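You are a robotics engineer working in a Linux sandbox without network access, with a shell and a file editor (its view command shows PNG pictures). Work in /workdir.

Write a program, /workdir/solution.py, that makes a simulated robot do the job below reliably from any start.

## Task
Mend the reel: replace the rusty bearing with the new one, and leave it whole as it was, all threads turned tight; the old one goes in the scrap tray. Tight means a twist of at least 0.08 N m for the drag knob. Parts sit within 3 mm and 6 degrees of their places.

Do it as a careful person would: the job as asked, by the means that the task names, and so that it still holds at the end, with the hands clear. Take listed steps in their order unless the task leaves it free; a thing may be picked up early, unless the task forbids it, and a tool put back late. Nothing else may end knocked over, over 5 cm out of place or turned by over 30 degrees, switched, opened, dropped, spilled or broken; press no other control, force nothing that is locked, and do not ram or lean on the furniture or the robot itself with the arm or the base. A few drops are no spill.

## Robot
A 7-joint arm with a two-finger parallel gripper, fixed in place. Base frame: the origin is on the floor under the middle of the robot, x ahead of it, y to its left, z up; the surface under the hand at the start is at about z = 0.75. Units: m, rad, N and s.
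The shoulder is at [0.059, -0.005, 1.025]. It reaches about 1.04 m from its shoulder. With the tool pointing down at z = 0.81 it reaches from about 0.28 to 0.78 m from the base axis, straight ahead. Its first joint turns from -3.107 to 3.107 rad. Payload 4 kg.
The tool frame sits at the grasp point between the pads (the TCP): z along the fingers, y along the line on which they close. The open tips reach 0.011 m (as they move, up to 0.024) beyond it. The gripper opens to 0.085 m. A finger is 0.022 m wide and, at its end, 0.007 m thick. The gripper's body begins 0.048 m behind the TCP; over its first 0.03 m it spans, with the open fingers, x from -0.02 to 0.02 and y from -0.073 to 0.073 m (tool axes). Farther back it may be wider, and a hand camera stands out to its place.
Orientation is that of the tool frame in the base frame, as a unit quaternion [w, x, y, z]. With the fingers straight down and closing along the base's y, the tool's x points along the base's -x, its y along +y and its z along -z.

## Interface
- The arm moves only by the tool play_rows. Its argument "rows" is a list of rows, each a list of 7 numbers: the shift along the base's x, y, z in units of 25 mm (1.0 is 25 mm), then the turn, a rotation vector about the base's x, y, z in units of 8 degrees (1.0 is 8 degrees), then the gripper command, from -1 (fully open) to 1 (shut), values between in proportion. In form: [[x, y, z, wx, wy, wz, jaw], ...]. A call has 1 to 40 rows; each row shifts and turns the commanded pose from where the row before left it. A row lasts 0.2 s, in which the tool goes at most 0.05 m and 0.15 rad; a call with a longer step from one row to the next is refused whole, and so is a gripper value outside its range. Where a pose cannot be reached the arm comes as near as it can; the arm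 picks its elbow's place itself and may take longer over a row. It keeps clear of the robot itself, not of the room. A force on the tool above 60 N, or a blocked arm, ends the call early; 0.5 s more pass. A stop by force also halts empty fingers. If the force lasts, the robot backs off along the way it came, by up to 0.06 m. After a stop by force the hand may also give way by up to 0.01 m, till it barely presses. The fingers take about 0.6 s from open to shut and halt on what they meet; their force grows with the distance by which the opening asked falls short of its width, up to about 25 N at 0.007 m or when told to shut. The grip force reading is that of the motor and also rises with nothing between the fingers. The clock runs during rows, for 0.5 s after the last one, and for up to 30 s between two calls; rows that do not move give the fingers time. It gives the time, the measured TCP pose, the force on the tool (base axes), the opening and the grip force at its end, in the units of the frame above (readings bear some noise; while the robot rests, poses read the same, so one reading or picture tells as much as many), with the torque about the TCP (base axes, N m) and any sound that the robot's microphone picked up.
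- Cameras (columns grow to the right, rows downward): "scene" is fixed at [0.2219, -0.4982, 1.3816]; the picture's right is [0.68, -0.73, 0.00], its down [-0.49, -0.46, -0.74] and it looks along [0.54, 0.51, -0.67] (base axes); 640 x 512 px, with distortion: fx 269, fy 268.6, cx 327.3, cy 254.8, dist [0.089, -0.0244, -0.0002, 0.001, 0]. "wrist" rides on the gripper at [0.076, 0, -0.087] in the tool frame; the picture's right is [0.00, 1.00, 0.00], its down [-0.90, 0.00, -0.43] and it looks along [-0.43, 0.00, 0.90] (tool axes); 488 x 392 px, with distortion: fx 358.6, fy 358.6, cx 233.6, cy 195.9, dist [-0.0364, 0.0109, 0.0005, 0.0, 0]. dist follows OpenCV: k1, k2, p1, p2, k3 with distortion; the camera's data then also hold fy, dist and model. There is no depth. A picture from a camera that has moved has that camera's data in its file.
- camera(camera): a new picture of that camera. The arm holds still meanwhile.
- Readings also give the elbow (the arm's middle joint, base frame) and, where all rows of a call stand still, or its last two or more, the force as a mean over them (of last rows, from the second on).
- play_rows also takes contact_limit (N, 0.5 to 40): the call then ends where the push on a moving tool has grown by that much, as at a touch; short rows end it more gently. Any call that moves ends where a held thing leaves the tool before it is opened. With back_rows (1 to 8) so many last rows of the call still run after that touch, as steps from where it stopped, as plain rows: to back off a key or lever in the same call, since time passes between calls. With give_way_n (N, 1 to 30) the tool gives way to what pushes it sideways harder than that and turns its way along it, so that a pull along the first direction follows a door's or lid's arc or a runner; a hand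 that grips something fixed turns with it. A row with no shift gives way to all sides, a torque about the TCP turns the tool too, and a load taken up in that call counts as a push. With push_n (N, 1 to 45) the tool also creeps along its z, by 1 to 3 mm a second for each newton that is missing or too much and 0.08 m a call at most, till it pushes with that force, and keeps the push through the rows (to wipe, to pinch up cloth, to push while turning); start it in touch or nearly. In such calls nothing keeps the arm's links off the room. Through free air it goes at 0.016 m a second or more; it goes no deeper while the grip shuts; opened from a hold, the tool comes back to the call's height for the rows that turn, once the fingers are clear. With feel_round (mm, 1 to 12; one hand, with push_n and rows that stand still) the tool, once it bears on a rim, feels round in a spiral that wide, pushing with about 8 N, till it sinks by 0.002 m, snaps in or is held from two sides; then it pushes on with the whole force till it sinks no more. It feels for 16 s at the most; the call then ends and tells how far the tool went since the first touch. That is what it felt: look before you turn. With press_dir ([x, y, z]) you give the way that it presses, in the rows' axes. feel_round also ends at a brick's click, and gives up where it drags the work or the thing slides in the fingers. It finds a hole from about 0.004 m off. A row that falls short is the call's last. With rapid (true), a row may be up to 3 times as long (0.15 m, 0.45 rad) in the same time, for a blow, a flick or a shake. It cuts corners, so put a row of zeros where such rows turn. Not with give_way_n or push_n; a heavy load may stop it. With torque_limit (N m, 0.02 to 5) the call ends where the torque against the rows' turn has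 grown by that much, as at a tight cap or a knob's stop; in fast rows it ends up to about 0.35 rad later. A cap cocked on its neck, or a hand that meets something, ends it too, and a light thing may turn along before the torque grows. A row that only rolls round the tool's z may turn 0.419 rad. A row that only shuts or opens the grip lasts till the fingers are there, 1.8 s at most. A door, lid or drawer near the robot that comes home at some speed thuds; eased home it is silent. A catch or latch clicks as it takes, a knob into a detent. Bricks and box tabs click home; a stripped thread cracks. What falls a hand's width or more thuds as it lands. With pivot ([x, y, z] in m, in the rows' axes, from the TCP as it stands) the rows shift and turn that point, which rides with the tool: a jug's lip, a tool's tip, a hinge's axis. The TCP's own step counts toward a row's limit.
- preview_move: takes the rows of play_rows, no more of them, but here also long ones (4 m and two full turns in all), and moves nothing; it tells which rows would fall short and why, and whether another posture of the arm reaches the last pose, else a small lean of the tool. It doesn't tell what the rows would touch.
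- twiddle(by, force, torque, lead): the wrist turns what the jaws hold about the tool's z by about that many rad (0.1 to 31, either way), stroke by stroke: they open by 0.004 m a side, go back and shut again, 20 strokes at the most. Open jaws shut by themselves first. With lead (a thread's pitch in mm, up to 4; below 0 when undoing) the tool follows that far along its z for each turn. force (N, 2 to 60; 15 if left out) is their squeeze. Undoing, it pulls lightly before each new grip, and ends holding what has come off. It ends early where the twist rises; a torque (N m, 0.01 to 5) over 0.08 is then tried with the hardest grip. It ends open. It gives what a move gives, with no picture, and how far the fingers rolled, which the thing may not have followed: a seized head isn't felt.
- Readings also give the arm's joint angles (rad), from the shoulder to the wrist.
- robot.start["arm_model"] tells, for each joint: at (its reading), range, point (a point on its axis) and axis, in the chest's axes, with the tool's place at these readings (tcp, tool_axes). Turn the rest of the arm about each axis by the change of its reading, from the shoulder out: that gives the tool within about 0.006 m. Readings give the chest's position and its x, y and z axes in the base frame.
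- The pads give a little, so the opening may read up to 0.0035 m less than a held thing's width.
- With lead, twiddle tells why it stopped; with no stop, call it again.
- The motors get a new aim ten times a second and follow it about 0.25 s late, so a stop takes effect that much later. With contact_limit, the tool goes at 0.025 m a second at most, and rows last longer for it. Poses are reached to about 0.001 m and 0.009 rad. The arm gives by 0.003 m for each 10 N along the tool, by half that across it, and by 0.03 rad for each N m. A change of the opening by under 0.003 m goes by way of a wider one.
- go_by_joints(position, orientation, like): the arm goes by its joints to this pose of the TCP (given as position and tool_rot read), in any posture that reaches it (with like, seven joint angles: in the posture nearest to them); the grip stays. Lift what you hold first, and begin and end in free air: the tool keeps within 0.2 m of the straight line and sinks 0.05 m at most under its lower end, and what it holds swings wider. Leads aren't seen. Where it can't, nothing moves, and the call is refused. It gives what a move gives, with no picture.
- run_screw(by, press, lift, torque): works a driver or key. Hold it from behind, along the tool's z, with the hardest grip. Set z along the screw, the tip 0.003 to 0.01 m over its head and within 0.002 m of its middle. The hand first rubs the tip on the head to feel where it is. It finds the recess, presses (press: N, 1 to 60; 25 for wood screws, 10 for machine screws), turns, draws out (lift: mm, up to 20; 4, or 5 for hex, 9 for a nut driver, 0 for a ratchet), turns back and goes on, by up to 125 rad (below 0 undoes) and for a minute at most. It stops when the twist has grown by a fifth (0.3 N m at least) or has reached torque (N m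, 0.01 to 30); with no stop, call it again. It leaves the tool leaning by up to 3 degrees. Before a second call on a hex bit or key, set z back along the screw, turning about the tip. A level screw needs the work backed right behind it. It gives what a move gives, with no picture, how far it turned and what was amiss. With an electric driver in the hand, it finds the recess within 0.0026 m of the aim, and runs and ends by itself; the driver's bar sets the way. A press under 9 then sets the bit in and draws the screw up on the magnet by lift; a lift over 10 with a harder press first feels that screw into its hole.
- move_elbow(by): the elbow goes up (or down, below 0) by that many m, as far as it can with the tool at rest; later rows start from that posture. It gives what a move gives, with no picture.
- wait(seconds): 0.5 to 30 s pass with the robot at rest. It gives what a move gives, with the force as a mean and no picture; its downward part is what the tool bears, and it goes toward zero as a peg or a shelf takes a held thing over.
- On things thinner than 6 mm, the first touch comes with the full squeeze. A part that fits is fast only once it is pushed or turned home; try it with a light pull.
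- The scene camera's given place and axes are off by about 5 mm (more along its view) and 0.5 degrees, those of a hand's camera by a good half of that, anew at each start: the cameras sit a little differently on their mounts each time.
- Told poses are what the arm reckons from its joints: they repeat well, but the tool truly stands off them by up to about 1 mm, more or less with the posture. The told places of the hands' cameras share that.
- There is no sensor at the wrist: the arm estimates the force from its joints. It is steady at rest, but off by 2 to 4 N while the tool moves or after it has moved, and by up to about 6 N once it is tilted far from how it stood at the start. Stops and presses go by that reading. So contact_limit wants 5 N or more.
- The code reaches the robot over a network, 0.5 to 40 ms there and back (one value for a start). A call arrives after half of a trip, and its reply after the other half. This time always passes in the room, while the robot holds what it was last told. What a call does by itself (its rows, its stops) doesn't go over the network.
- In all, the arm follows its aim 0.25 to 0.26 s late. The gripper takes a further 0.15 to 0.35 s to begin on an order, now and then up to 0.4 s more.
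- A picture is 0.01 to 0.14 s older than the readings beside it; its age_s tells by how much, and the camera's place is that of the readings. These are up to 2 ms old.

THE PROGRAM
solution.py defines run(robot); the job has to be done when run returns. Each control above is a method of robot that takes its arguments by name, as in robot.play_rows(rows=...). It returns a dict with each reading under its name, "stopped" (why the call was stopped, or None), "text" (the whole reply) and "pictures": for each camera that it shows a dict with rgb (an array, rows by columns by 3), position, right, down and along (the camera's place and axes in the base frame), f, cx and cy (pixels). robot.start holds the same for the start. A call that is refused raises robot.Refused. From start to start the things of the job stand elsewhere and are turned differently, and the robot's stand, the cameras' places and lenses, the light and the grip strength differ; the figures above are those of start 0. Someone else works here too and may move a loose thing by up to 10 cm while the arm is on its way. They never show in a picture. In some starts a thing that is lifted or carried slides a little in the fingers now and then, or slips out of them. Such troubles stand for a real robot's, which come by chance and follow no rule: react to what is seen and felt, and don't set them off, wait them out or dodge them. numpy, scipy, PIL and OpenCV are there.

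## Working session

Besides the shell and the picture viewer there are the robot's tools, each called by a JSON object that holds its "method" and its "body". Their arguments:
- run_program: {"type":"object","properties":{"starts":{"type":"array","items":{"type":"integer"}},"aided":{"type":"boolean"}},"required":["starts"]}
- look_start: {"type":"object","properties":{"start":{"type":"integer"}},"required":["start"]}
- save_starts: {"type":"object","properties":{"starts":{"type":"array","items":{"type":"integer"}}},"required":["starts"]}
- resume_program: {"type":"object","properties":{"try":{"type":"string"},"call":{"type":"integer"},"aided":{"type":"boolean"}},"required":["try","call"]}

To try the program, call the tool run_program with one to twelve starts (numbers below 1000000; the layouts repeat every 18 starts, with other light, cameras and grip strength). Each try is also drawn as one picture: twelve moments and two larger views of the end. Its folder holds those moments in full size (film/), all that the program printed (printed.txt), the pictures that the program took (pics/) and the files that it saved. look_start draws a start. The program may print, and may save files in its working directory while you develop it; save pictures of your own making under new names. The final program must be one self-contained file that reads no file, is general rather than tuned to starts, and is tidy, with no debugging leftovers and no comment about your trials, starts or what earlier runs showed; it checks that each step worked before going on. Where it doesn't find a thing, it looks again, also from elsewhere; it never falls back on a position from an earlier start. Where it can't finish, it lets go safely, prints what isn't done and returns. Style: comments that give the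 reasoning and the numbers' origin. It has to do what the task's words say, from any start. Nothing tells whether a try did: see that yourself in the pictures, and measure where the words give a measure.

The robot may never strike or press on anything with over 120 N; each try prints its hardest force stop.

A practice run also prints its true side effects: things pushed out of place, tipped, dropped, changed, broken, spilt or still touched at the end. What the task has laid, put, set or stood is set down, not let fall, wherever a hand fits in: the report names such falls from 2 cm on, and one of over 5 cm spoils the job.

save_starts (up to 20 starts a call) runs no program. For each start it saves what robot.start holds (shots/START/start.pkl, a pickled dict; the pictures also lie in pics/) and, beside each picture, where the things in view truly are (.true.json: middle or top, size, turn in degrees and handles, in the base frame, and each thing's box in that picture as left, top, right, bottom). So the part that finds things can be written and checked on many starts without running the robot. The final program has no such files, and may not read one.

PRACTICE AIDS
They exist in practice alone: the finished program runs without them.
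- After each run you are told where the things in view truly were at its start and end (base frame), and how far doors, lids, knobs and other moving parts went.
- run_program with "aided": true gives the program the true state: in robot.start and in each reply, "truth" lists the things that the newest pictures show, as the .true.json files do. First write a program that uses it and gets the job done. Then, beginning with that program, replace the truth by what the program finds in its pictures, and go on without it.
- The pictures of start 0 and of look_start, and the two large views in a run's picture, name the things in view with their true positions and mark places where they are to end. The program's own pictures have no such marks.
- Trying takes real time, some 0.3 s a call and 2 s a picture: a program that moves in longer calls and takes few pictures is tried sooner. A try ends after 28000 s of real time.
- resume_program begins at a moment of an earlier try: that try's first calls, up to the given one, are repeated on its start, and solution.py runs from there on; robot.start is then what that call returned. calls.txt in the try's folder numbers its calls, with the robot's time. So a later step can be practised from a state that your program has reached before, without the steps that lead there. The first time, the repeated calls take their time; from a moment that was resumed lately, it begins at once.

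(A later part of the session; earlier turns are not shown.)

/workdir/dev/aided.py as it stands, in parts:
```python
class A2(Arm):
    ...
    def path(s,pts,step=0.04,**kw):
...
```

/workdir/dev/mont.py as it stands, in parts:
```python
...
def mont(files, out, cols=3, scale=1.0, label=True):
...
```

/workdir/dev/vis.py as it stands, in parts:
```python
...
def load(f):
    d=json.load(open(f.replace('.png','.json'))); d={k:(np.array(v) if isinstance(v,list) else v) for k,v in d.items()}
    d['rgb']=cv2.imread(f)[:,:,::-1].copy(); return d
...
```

View /workdir/dev/m1.png

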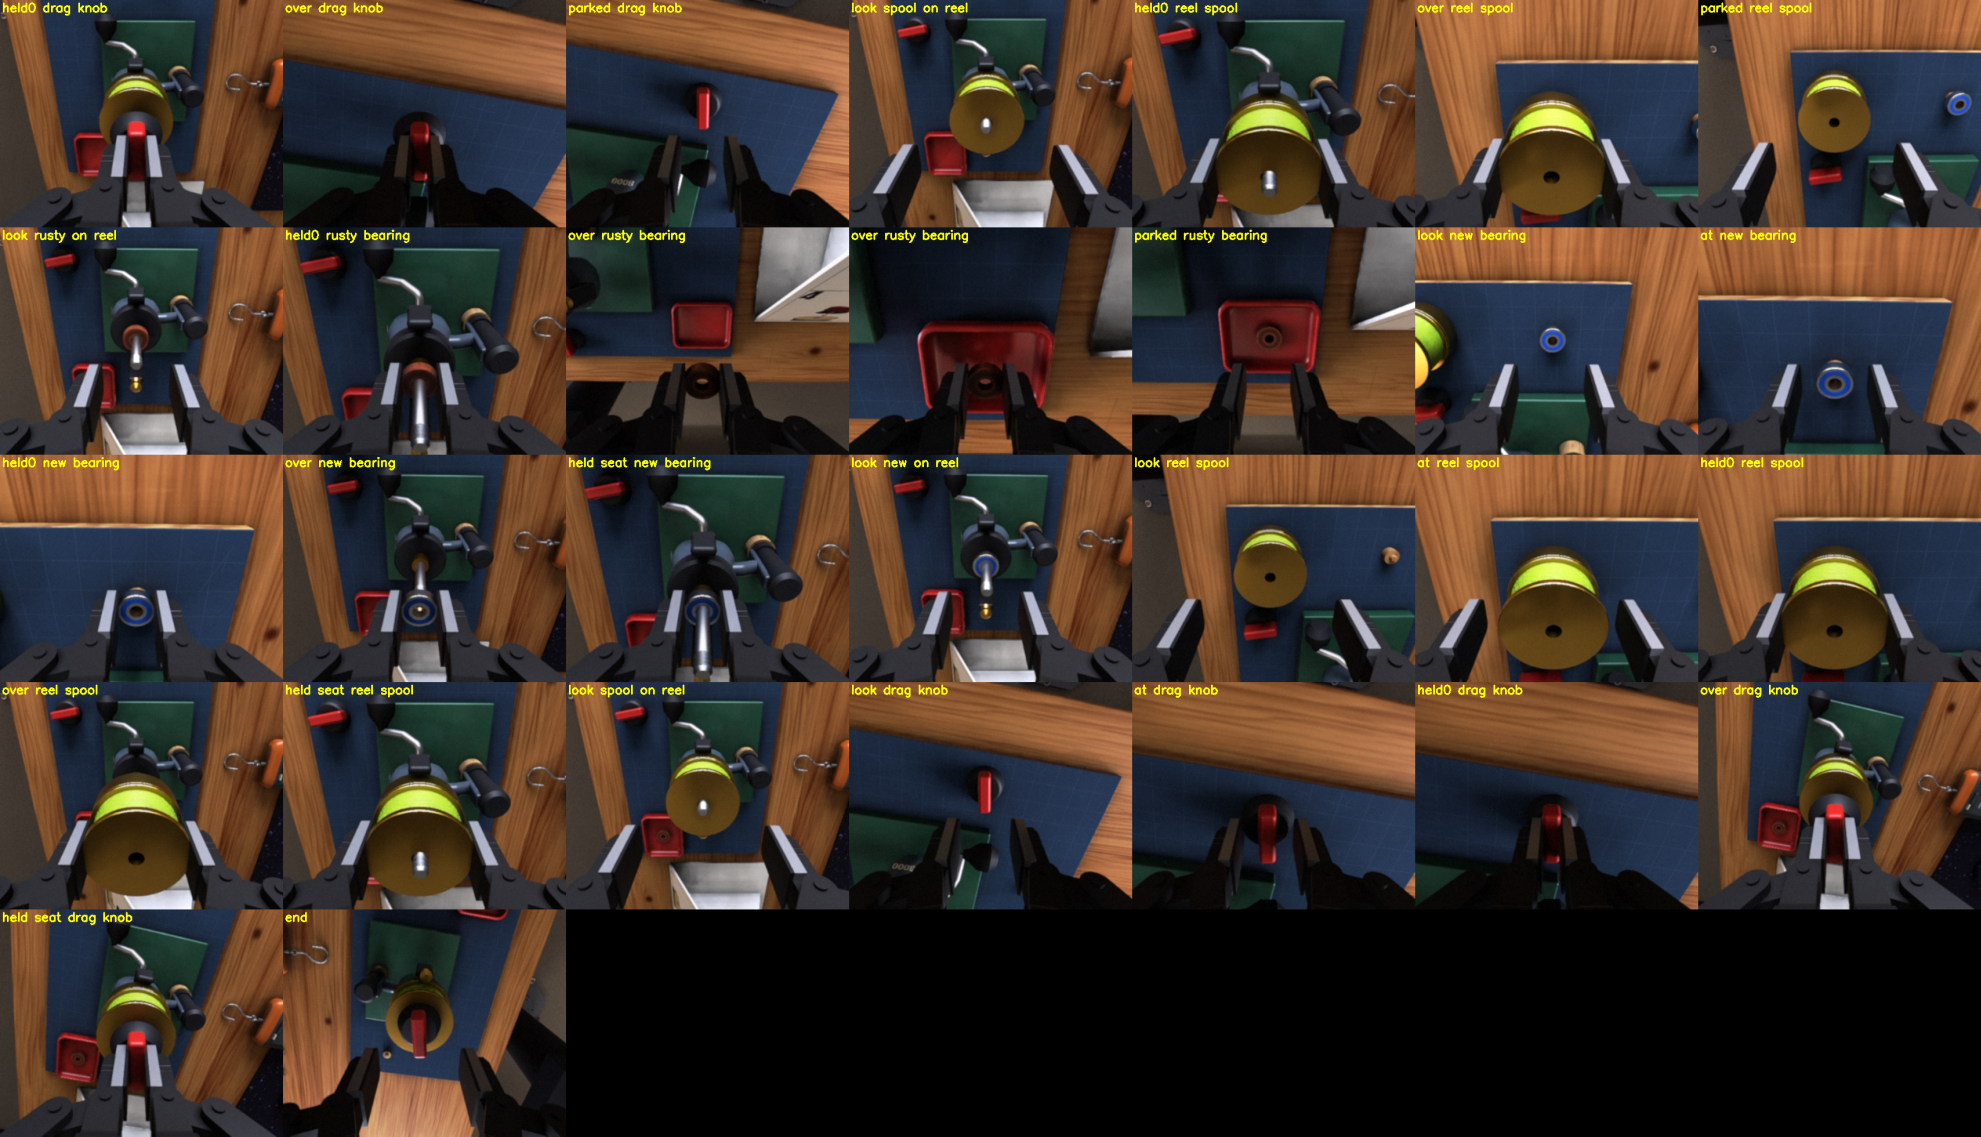

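```bash
cd /workdir; ls; ls dev runs; cat dev/common.py
```

```text
dev
pics
runs
shots
solution.py
start0
dev:
aided.py
common.py
m1.png
m2.png
m3.png
mont.py
vis.py

runs:
002_start0
003_start0
004_start0
005_start0
006_start0
007_start0
008_start0
009_start0
010_start0
011_start0
012_start1
012_start2
012_start5
import numpy as np, cv2, pickle
from scipy.spatial.transform import Rotation as Rot
def quat2R(q): return Rot.from_quat([q[1],q[2],q[3],q[0]]).as_matrix()
def R2quat(R):
    q=Rot.from_matrix(R).as_quat(); return [float(v) for v in (q[3],q[0],q[1],q[2])]
DOWN=np.diag([-1.,1.,-1.])
def toolR(yaw=0,pitch=0):
    return Rot.from_euler('z',yaw,degrees=True).as_matrix()@Rot.from_euler('y',pitch,degrees=True).as_matrix()@DOWN
CAM=np.array([0.076,0,-0.087]); CAMDIR=np.array([-0.4313,0,0.9022])
class Kin:
    def __init__(s,start):
        m=start['arm_model']; s.at=np.array(m['at']); s.rng=np.array(m['range']); s.pt=np.array(m['point']); s.ax=np.array(m['axis'])
        s.ax/=np.linalg.norm(s.ax,axis=1)[:,None]
        s.tcp=np.array(m['tcp']); s.R0=Rot.from_matrix(np.array(m['tool_axes']).T).as_matrix(); s.c=np.array(start['chest position'])
    def fk(s,q):
        R=np.eye(3); t=s.c.copy(); P=[];A=[]
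        for i in range(7):
            P.append(R@s.pt[i]+t); A.append(R@s.ax[i])
            Ri=Rot.from_rotvec(s.ax[i]*(q[i]-s.at[i])).as_matrix()
            t=t+R@(s.pt[i]-Ri@s.pt[i]); R=R@Ri
        p=R@s.tcp+t; P=np.array(P);A=np.array(A)
        return p,R@s.R0,np.vstack([np.cross(A,p-P).T,A.T]),P
    def ik(s,p,R,q0=None):
        az=np.arctan2(p[1],p[0]-0.06)
        yaw=np.arctan2(R[1,0],R[0,0])
        q=np.array([-az,0.6,0,1.3,0,1.2,(yaw-az+np.pi)%(2*np.pi)-np.pi]) if q0 is None else np.array(q0,float)
        for it in range(100):
            pp,RR,J,_=s.fk(q)
            e=np.r_[p-pp,Rot.from_matrix(R@RR.T).as_rotvec()]
            if np.linalg.norm(e)<1e-4: break
            dq=J.T@np.linalg.solve(J@J.T+1e-4*np.eye(6),e)
            q=np.clip(q+dq*min(1,0.3/np.abs(dq).max()),s.rng[:,0],s.rng[:,1])
        return q,np.linalg.norm(e)
class Arm:
    def __init__(s,robot):
        s.r=robot; s.last=robot.start; s.sync(); s.jaw=-1
        s.k=Kin(robot.start) if 'arm_model' in robot.start else None
    def sync(s):
        s.p=np.array(s.last['position']); s.R=quat2R(s.last['tool_rot'])
    def short(s): return any('out of reach' in k for k in s.last)
    def move(s,p=None,R=None,jaw=None,step=0.035,rstep=0.12,hold=0,**kw):
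        p=s.p if p is None else np.array(p,float); R=s.R if R is None else R
        if jaw is not None: s.jaw=jaw
        d=p-s.p; w=Rot.from_matrix(R@s.R.T).as_rotvec()
        n=max(1,int(np.ceil(max(np.linalg.norm(d)/step,np.linalg.norm(w)/rstep))))
        rows=[[*(d/n/0.025),*(np.degrees(w)/n/8),s.jaw]]*n+[[0,0,0,0,0,0,s.jaw]]*hold
        rows=[[float(v) for v in r] for r in rows]
        for i in range(0,len(rows),40):
            s.last=s.r.play_rows(rows=rows[i:i+40],**kw)
            if s.last['stopped'] or s.short(): break
        s.p=p; s.R=R
        if s.last['stopped'] or s.short(): s.sync()
        return s.last
    def joints(s,p,R):
        q,e=s.k.ik(np.array(p),R); print('ik',np.round(q,2),e)
        s.last=s.r.go_by_joints(position=[float(v) for v in p],orientation=R2quat(R),like=[float(v) for v in q]); s.sync()
    def look(s,target,dist,yaw=0,pitch=0,joints=False):
        R=toolR(yaw,pitch); c=np.array(target)-R@CAMDIR*dist
        (s.joints if joints else s.move)(c-R@CAM,R)
        return s.r.camera(camera='wrist')
    def show(s,tag=''):
        l=s.last
        print(tag,'|',' | '.join(x for x in l['text'].split('\n') if not x.startswith(('chest','elbow'))))
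def truth(r,name):
    for t in r['truth']:
        if t['name']==name: return t
def J(w): return float(np.clip(1-2*w/0.085,-1,1))
def brief(a,tag=''):
    l=a.last; R=quat2R(l['tool_rot'])
    extra=[x for x in l['text'].split('\n') if not x.startswith(('chest','elbow','time_s','position','tool_rot','contact_f','wrist_t','opening','finger_f','joint'))]
    print(f"{tag:10s} t={l['time_s']} p={l['position']} yaw={np.degrees(np.arctan2(-R[1,0],-R[0,0])):.1f} F={l['contact_force']} T={l['wrist_torque']} o={l['opening']} g={l['finger_force']}",*extra)
def roll(a,deg,dz=0,per=0.3,**kw):
    n=int(np.ceil(abs(np.radians(deg))/per))
    a.last=a.r.play_rows(rows=[[0,0,dz/n/0.025,0,0,deg/n/8,a.jaw]]*n,**kw)
    a.p=a.p+[0,0,dz]; a.R=Rot.from_euler('z',deg,degrees=True).as_matrix()@a.R
    if a.last['stopped'] or a.short(): a.sync()
def grip(a,jaw):
    a.jaw=jaw; a.last=a.r.play_rows(rows=[[0,0,0,0,0,0,jaw]])
def tell(a,*names):
    r=a.r.camera(camera='wrist')
    for t in r['truth']:
        if t['name'] in names and 'centre' in t: print('     ',t['name'],t['centre'],t['yaw'],t['tilt'],t['foot_top_z'],t['size'])
    return r
def exact(a,p,R=None,tol=0.00015,n=4,**kw):
    """move, then correct by the measured error"""
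    p=np.array(p,float); a.move(p,R,**kw)
    for i in range(n):
        e=p-np.array(a.last['position'])
        if np.linalg.norm(e[:2])<tol: break
        a.move(a.p+e); print('   corr',np.round(e*1000,1),'->',np.round((p-a.last['position'])*1000,1))
```

```bash
cd /workdir; cat dev/aided.py; cat dev/vis.py; cat dev/mont.py
```

```text
class A2(Arm):
    def __init__(s,robot):
        super().__init__(robot); s.log=[]; s.yaw=0
    def play(s,rows,**kw):
        s.last=s.r.play_rows(rows=[[float(v) for v in r] for r in rows],**kw); return s.last
    def ended(s): return bool(s.last['stopped']) or s.short() or 'stopped' in s.last['text']
    def path(s,pts,step=0.04,**kw):
        rows=[]; p=s.p; yaw=s.yaw
        fix=np.degrees(Rot.from_matrix(toolR(yaw)@s.R.T).as_rotvec())
        for q,y in pts:
            q=np.array(q,float); y=yaw if y is None else y
            pure=np.linalg.norm(q-p)<1e-9 and not rows and np.linalg.norm(fix)<1e-6
            n=max(1,int(np.ceil(max(np.linalg.norm(q-p)/step,abs(y-yaw)/(20 if pure else 8)))))
            rows+=[[*((q-p)/n/0.025),0,0,(y-yaw)/n/8,s.jaw] for _ in range(n)]; p=q; yaw=y
        if np.linalg.norm(fix)>1e-6: rows=[[0,0,0,*(fix/8),s.jaw]]+rows
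        for i in range(0,len(rows),40):
            s.play(rows[i:i+40],**kw)
            if s.ended(): break
        s.p=p; s.yaw=yaw; s.R=toolR(yaw)
        if s.ended(): s.resync(); brief(s,'ENDED')
        elif not kw: s.p=s.p+0.3*(np.array(s.last['position'])-s.p)*s.free
    free=1
    def resync(s):
        s.sync(); y=np.degrees(np.arctan2(-s.R[1,0],-s.R[0,0])); q7=s.last['joint angles'][6]
        g=np.degrees(q7+np.arctan2(s.p[1],s.p[0]-0.06))+180; s.yaw=y+360*np.round((g-y)/360)
    def go(s,p,yaw=None,**kw): s.path([(p,yaw)],**kw)
    def shot(s,tag,cam='wrist'):
        r=s.r.camera(camera=cam); p=r['pictures'][cam]
        s.log.append(dict(tag=tag,pic=p,truth=r['truth'],now={k:v for k,v in s.last.items() if k not in('pictures','truth')}))
        s.T={t['name']:t for t in r['truth'] if 'centre' in t}; s.top={t['name']:t for t in r['truth'] if 'top' in t}
        for n in ('new bearing','rusty bearing','reel spool','drag knob'):
            if n in s.T and tag.startswith(('held','over')) and np.linalg.norm(np.array(s.T[n]['centre'])-s.last['position'])<0.05:
                print('  ',tag,n,'in hand',np.round((np.array(s.T[n]['centre'])-s.last['position'])@quat2R(s.last['tool_rot'])*1000,1),'tilt',s.T[n]['tilt'],'o',s.last['opening'])
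        return r
    def where(s,n): return np.array(s.T[n]['centre'])
class Lost(Exception): pass
GR={'drag knob':(0.0265,0.03,0.0099),'reel spool':(0.023,0.075,0.053),'new bearing':(0.019,0.04,0.021),'rusty bearing':(0.019,0.04,0.021)}
def check(a,name):
    if a.last['opening']<GR[name][2]-0.004 or 'left' in a.last['text'] or 'leaves' in a.last['text']:
        print('LOST',name,a.last['text']); a.last=a.r.wait(seconds=1); a.shot('lost'); print(a.T.get(name)); raise Lost()
def pick(a,name,yaw,guess):
    dz,w,o=GR[name]; a.jaw=J(w)
    a.path([([*a.p[:2],max(a.p[2],0.965)],None),([*guess[:2],0.965],yaw),([*guess[:2],guess[2]+dz+0.06],yaw)])
    for i in range(4):
        a.shot('look '+name); c=a.where(name)
        if np.linalg.norm(c[:2]-a.p[:2])<0.005: break
        print('MOVED',name,guess,'->',a.T[name],'t',a.last['time_s']); a.go([*c[:2],a.p[2]])
    if a.T[name]['tilt']>10: print('TILTED',a.T[name]); raise SystemExit
    if name=='drag knob':
        y=a.T[name]['yaw']; yaw=y+180*np.round((yaw-y)/180)
    a.go([*c[:2],c[2]+dz+0.03],yaw); a.go(c+[0,0,dz],step=0.005,contact_limit=8); a.shot('at '+name)
    if np.linalg.norm(a.where(name)-c)>0.003: print('MOVED LATE',name,c,a.T[name]); return pick(a,name,yaw,a.where(name))
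    grip(a,1); a.shot('held0 '+name)
def carry(a,name,pts):
    a.path(pts); check(a,name); a.shot('over '+name)
def rel(a,name): return a.where(name)-np.array(a.last['position'])
def park(a,name,xy,yaw,z):
    carry(a,name,[([*xy,a.p[2]],yaw),([*xy,z+GR[name][0]+0.015],yaw)])
    a.go([*xy,z+GR[name][0]-0.006],step=0.004,contact_limit=6); check(a,name)
    grip(a,J(GR[name][2]+(0.006 if 'bearing' in name else 0.016))); a.go(a.p+[0,0,0.06]); a.shot('parked '+name); return a.where(name)
def fit(a,name,k,zover,zend,yaw):
    carry(a,name,[([*a.p[:2],zover+0.003],None),([*k[:2],zover+0.003],yaw)])
    for i in range(4):
        xy=k[:2]-rel(a,name)[:2]*(np.abs(rel(a,name)[:2])>0.0008)
        a.go([*xy,zover]); a.go([*xy,zend-0.006],step=0.004,contact_limit=6); check(a,name); a.shot('held seat '+name)
        if a.last['position'][2]<zend+0.002: return
        print('RETRY',name); a.go([*xy,zover]); a.shot('over '+name)
def job(a):
    robot=a.r; T={t['name']:t for t in robot.start['truth']}
    k=np.array(T['drag knob']['centre'])
    a.joints([k[0]-0.10,k[1],1.10],toolR(10)); a.yaw=10; brief(a,'overview'); a.shot('overview'); a.shot('scene',cam='scene')
    nb=np.array(T['new bearing']['centre']); tray=np.array(T['scrap tray'].get('top',T['scrap tray'].get('centre')))
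    a.go([*k[:2],0.985])
    for y in (10,270,180,90):
        a.free=0 if y!=10 else 1; a.go(a.p,y); a.shot('calib')
    a.free=1
    if np.linalg.norm(a.where('drag knob')-k)>0.001: print('REEL MOVED',a.T['drag knob']); k=a.where('drag knob')
    a.jaw=J(0.048); a.go([*k[:2],0.9535],step=0.01); brief(a,'at knob'); a.free=0
    for i in range(16):
        rows=[] if i==0 else [[0,0,0,0,0,0,J(0.048)],[0,0,-0.1,0,0,0,J(0.048)]]+[[0,0,0,0,0,-22.5/8,J(0.048)]]*8+[[0,0,0,0,0,0,J(0.048)]]
        rows+=[[0,0,0,0,0,0,1]]+[[0,0,0,0,0,22.5/8,1]]*8+[[0,0,0.12,0,0,0,1]]
        a.play(rows); a.jaw=1; a.p=a.p+[0,0,0.003 if i==0 else 0.0005]; a.yaw=270; a.R=toolR(270)
        if i in(0,1,10) or a.ended(): brief(a,f'undo {i}')
        if a.p[2]-a.last['position'][2]<0.001 and a.last['contact_force'][2]>-3: brief(a,f'off? {i}'); 
        if i>=11: break
    a.go(a.p+[0,0,0.008],step=0.004,contact_limit=8); a.free=1; a.shot('held0 drag knob'); 
    side=1 if tray[1]<k[1] else -1
    parts={}
    def persist(name,f,yaw):
        for i in range(3):
            try: return f()
            except Lost:
                a.resync(); a.jaw=-1; a.go([k[0]-0.1,k[1],1.05],10); a.shot('search'); print(a.T.get(name)); pick(a,name,yaw,a.where(name))
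                a.go([*a.p[:2],a.p[2]+0.02])
    kp=persist('drag knob',lambda:park(a,'drag knob',k[:2]+[-0.09,0.055*side],10,0.773),10)
    a.jaw=J(0.075); a.path([([*a.p[:2],0.97],None),([*k[:2],0.97],270)]); a.shot('look spool on reel')
    a.go([*k[:2],0.913],step=0.01); grip(a,1); a.shot('held0 reel spool'); a.go([*k[:2],0.979],step=0.01)
    def f():
        check(a,'reel spool'); return park(a,'reel spool',k[:2]+[-0.08,0.135*side],270,0.784)
    sp=persist('reel spool',f,270)
    a.jaw=J(0.04); a.path([([*a.p[:2],0.96],None),([*k[:2],0.96],270)]); a.shot('look rusty on reel')
    a.go([*k[:2],0.8985],step=0.01); grip(a,1); a.shot('held0 rusty bearing'); a.go([*k[:2],0.956],step=0.01)
    def f():
        check(a,'rusty bearing')
        carry(a,'rusty bearing',[([*a.p[:2],0.956],None),([tray[0]+0.03,tray[1],0.956],180)])
        t=a.top['scrap tray']; 
        if np.linalg.norm(np.array(t['top'])[:2]-tray[:2])>0.003: print('TRAY MOVED',tray,t)
        y=t['yaw']+90; y=y+180*np.round((180-y)/180)
        return park(a,'rusty bearing',np.array(t['top'][:2]),y,0.7675)
    persist('rusty bearing',f,270)
    pick(a,'new bearing',270,nb)
    persist('new bearing',lambda:fit(a,'new bearing',k,0.952,0.8985,270),270)
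    grip(a,J(0.04)); a.go([*k[:2],0.96],step=0.015); a.shot('look new on reel')
    pick(a,'reel spool',270,sp)
    persist('reel spool',lambda:fit(a,'reel spool',k,0.976,0.913,270),270)
    grip(a,J(0.07)); a.go([*k[:2],0.97],step=0.015); a.shot('look spool on reel')
    pick(a,'drag knob',10,kp)
    persist('drag knob',lambda:fit(a,'drag knob',k,0.969,0.9595,282),10)
    a.free=0; a.go(a.p-[0,0,0.001])
    for i in range(11):
        rows=[[0,0,0,0,0,-22.5/8,1]]*8+[[0,0,0,0,0,0,J(0.048)],[0,0,-0.02,0,0,0,J(0.048)]]+[[0,0,0,0,0,22.5/8,J(0.048)]]*8+[[0,0,0,0,0,0,J(0.048)],[0,0,0,0,0,0,1]]
        a.play(rows); a.p=a.p-[0,0,0.0005]
        if i in (0,10) or a.ended(): brief(a,f'do {i}')
    a.jaw=1; a.yaw=282; a.go(a.p,282-160); brief(a,'tighten')
    for i in range(14):
        a.go(a.p,a.yaw-4); print('  ',a.yaw,a.last['wrist_torque'][2],a.last['opening'])
        if a.last['opening']>0.0105: break
    grip(a,J(0.048)); a.go([*k[:2],0.985]); a.shot('end'); print(a.T['drag knob'])
def run(robot):
    a=A2(robot)
    try: job(a)
    except SystemExit: pass
    finally: pickle.dump(a.log,open('log.pkl','wb'))
import json, cv2, numpy as np, glob
def load(f):
    d=json.load(open(f.replace('.png','.json'))); d={k:(np.array(v) if isinstance(v,list) else v) for k,v in d.items()}
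    d['rgb']=cv2.imread(f)[:,:,::-1].copy(); return d
def K(p): return np.array([[p['f'],0,p['cx']],[0,p['fy'],p['cy']],[0,0,1.]])
def Rc(p): return np.array([p['right'],p['down'],p['along']])
def proj(p,X):
    X=(np.atleast_2d(X)-p['position'])@Rc(p).T
    return cv2.projectPoints(X.astype(float),np.zeros(3),np.zeros(3),K(p),np.array(p['dist'],float))[0][:,0]
def ray(p,uv):
    n=cv2.undistortPoints(np.array(uv,float).reshape(-1,1,2),K(p),np.array(p['dist'],float))[:,0]
    return np.c_[n,np.ones(len(n))]@Rc(p)
def back(p,uv,z):
    d=ray(p,uv); return p['position']+d*((z-p['position'][2])/d[:,2])[:,None]
def circ(c,r,z,n=72):
    t=np.linspace(0,2*np.pi,n); return np.c_[c[0]+r*np.cos(t),c[1]+r*np.sin(t),np.full(n,z)]
def crop(p,center,half=70,s=5,curves=(),gain=1.0):
    u,v=proj(p,center)[0].astype(int) if len(center)==3 else center
    M=np.array([[s,0,-(u-half)*s],[0,s,-(v-half)*s]],float)
    im=cv2.warpAffine(p['rgb'][:,:,::-1],M,(2*half*s,2*half*s),flags=cv2.INTER_CUBIC)
    if gain!=1: im=np.clip(255*(im/255.)**(1/gain),0,255).astype(np.uint8)
    for c in curves:
        q=proj(p,c)@M[:,:2].T+M[:,2]
        cv2.polylines(im,[np.round(q*16).astype(np.int32)],False,(255,255,0),1,cv2.LINE_AA,4)
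    return im
def side(p,c,zlo,zhi,half=0.05,res=0.00015,gain=1.0):
    """the picture mapped onto the upright plane through c that faces the camera"""
    d=np.array(c[:2])-p['position'][:2]; d/=np.linalg.norm(d); e=np.array([d[1],-d[0]])
    s=np.arange(-half,half,res); z=np.arange(zhi,zlo,-res); S,Z=np.meshgrid(s,z)
    uv=proj(p,np.c_[c[0]+S.ravel()*e[0],c[1]+S.ravel()*e[1],Z.ravel()]).reshape(*S.shape,2).astype(np.float32)
    im=cv2.remap(p['rgb'][:,:,::-1],uv[...,0],uv[...,1],cv2.INTER_CUBIC)
    im=np.clip(255*(im/255.)**(1/gain),0,255).astype(np.uint8)
    for zz in np.arange(np.ceil(zlo*100)/100,zhi,0.01):
        y=int((zhi-zz)/res); cv2.line(im,(0,y),(30,y),(0,255,255),1); cv2.putText(im,'%.2f'%zz,(32,y+4),0,0.4,(0,255,255),1)
    for ss in np.arange(-half,half,0.01):
        x=int((ss+half)/res); cv2.line(im,(x,0),(x,15),(0,255,255),1)
    return im
import sys, cv2, numpy as np
def mont(files, out, cols=3, scale=1.0, label=True):
    ims=[cv2.imread(f) if isinstance(f,str) else f for f in files]
    h=max(i.shape[0] for i in ims); w=max(i.shape[1] for i in ims)
    rows=(len(ims)+cols-1)//cols
    M=np.zeros((rows*h,cols*w,3),np.uint8)
    for k,i in enumerate(ims):
        i=i.copy()
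        if label and isinstance(files[k],str): cv2.putText(i,files[k][-30:],(3,12),0,0.4,(0,255,255),1)
        M[k//cols*h:k//cols*h+i.shape[0],k%cols*w:k%cols*w+i.shape[1]]=i
    if scale!=1: M=cv2.resize(M,None,fx=scale,fy=scale,interpolation=cv2.INTER_CUBIC if scale>1 else cv2.INTER_AREA)
    cv2.imwrite(out,M)
if __name__=='__main__':
    mont(sys.argv[4:],sys.argv[1],int(sys.argv[2]),float(sys.argv[3]))
```

```bash
cd /workdir; python3 -c "
import pickle,numpy as np,cv2,sys
sys.path.insert(0,'dev')
from mont import mont
L=pickle.load(open('runs/012_start2/log.pkl','rb'))
for i,l in enumerate(L): print(i,l['tag'],l['now']['position'],l['now']['opening'])
ims=[]
for i,l in enumerate(L):
    im=l['pic']['rgb'][:,:,::-1].copy()
    if l['tag']=='scene': continue
    cv2.putText(im,f'{i} '+l['tag'],(3,15),0,0.5,(0,255,255),1); ims.append(im)
mont(ims[:12],'dev/m1.png',4,1.0); mont(ims[12:24],'dev/m2.png',4,1.0); mont(ims[24:],'dev/m3.png',4,1.0)
for t in L[0]['truth']: print(t)
"; nproc; python3 -c "import cv2,scipy,numpy;print(cv2.__version__,scipy.__version__,numpy.__version__)"
```

```text
0 overview [0.3748, -0.2702, 1.0997] 0.0851
1 scene [0.3748, -0.2702, 1.0997] 0.0851
2 calib [0.4744, -0.2697, 0.9851] 0.0851
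3 calib [0.4749, -0.2701, 0.9852] 0.0851
4 calib [0.4754, -0.2694, 0.9854] 0.0851
5 calib [0.4753, -0.269, 0.985] 0.0851
6 held0 drag knob [0.4757, -0.2702, 0.9701] 0.0099
7 over drag knob [0.3866, -0.2137, 0.815] 0.0099
8 parked drag knob [0.3864, -0.2144, 0.8596] 0.026
9 look spool on reel [0.475, -0.2709, 0.9695] 0.0752
10 held0 reel spool [0.4748, -0.2698, 0.913] 0.0529
11 over reel spool [0.3943, -0.1343, 0.8217] 0.0529
12 parked reel spool [0.3942, -0.1349, 0.8672] 0.0692
13 look rusty on reel [0.4751, -0.2705, 0.9599] 0.0405
14 held0 rusty bearing [0.4749, -0.2703, 0.8982] 0.0207
15 over rusty bearing [0.4403, -0.4045, 0.9562] 0.0207
16 over rusty bearing [0.4113, -0.4048, 0.802] 0.0207
17 parked rusty bearing [0.4098, -0.4048, 0.8489] 0.0271
18 look new bearing [0.5098, -0.1346, 0.8493] 0.04
19 at new bearing [0.5101, -0.1353, 0.7905] 0.04
20 held0 new bearing [0.51, -0.1353, 0.7904] 0.0207
21 over new bearing [0.4746, -0.27, 0.9551] 0.0207
22 held seat new bearing [0.4753, -0.2705, 0.8983] 0.0207
23 look new on reel [0.4742, -0.2704, 0.9601] 0.04
24 look reel spool [0.3929, -0.1357, 0.8661] 0.0752
25 at reel spool [0.3935, -0.1357, 0.8069] 0.0752
26 held0 reel spool [0.3936, -0.1356, 0.807] 0.0529
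27 over reel spool [0.4745, -0.2703, 0.9787] 0.0529
28 held seat reel spool [0.4749, -0.2702, 0.913] 0.0529
29 look spool on reel [0.4749, -0.2698, 0.9705] 0.0704
30 look drag knob [0.3859, -0.2135, 0.8572] 0.0304
31 at drag knob [0.3851, -0.2139, 0.7984] 0.0304
32 held0 drag knob [0.3851, -0.2143, 0.7989] 0.0099
33 over drag knob [0.4739, -0.2689, 0.9714] 0.0099
34 held seat drag knob [0.4754, -0.2704, 0.9589] 0.0099
35 end [0.4737, -0.2692, 0.9856] 0.0483
{'name': 'new bearing', 'centre': [0.51, -0.135, 0.771], 'size': [0.022, 0.021, 0.007], 'yaw': -90.0, 'tilt': 0, 'foot_top_z': [0.768, 0.775]}
{'name': 'reel spool', 'centre': [0.475, -0.27, 0.89], 'size': [0.058, 0.058, 0.048], 'yaw': -90.0, 'tilt': 0, 'foot_top_z': [0.866, 0.914]}
{'name': 'drag knob', 'centre': [0.475, -0.27, 0.927], 'size': [0.036, 0.034, 0.026], 'yaw': -90.0, 'tilt': 0, 'foot_top_z': [0.914, 0.94]}
{'name': 'scrap tray', 'top': [0.41, -0.405, 0.764], 'size': [0.068, 0.052], 'yaw': -90.0}
{'name': 'fishing reel', 'centre': [0.489, -0.267, 0.842], 'size': [0.147, 0.122, 0.164], 'yaw': -90.0, 'tilt': 0, 'foot_top_z': [0.76, 0.924]}
{'name': 'reel work board', 'centre': [0.465, -0.27, 0.761], 'size': [0.36, 0.22, 0.022], 'yaw': -90.0, 'tilt': 0, 'foot_top_z': [0.75, 0.772]}
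{'name': 'scrap tray', 'centre': [0.41, -0.405, 0.768], 'size': [0.08, 0.064, 0.016], 'yaw': -90.0, 'tilt': 0, 'foot_top_z': [0.76, 0.776]}
{'name': 'scale hook', 'centre': [0.631, -0.283, 0.757], 'moves': 'turns', 'axis': [-0.26, 0.0, 0.97], 'pivot': [0.654, -0.284, 0.763], 'now': -0.1, 'shut_open': [-100.0, 100.0]}
2
4.12.0 1.16.1 2.3.5
```

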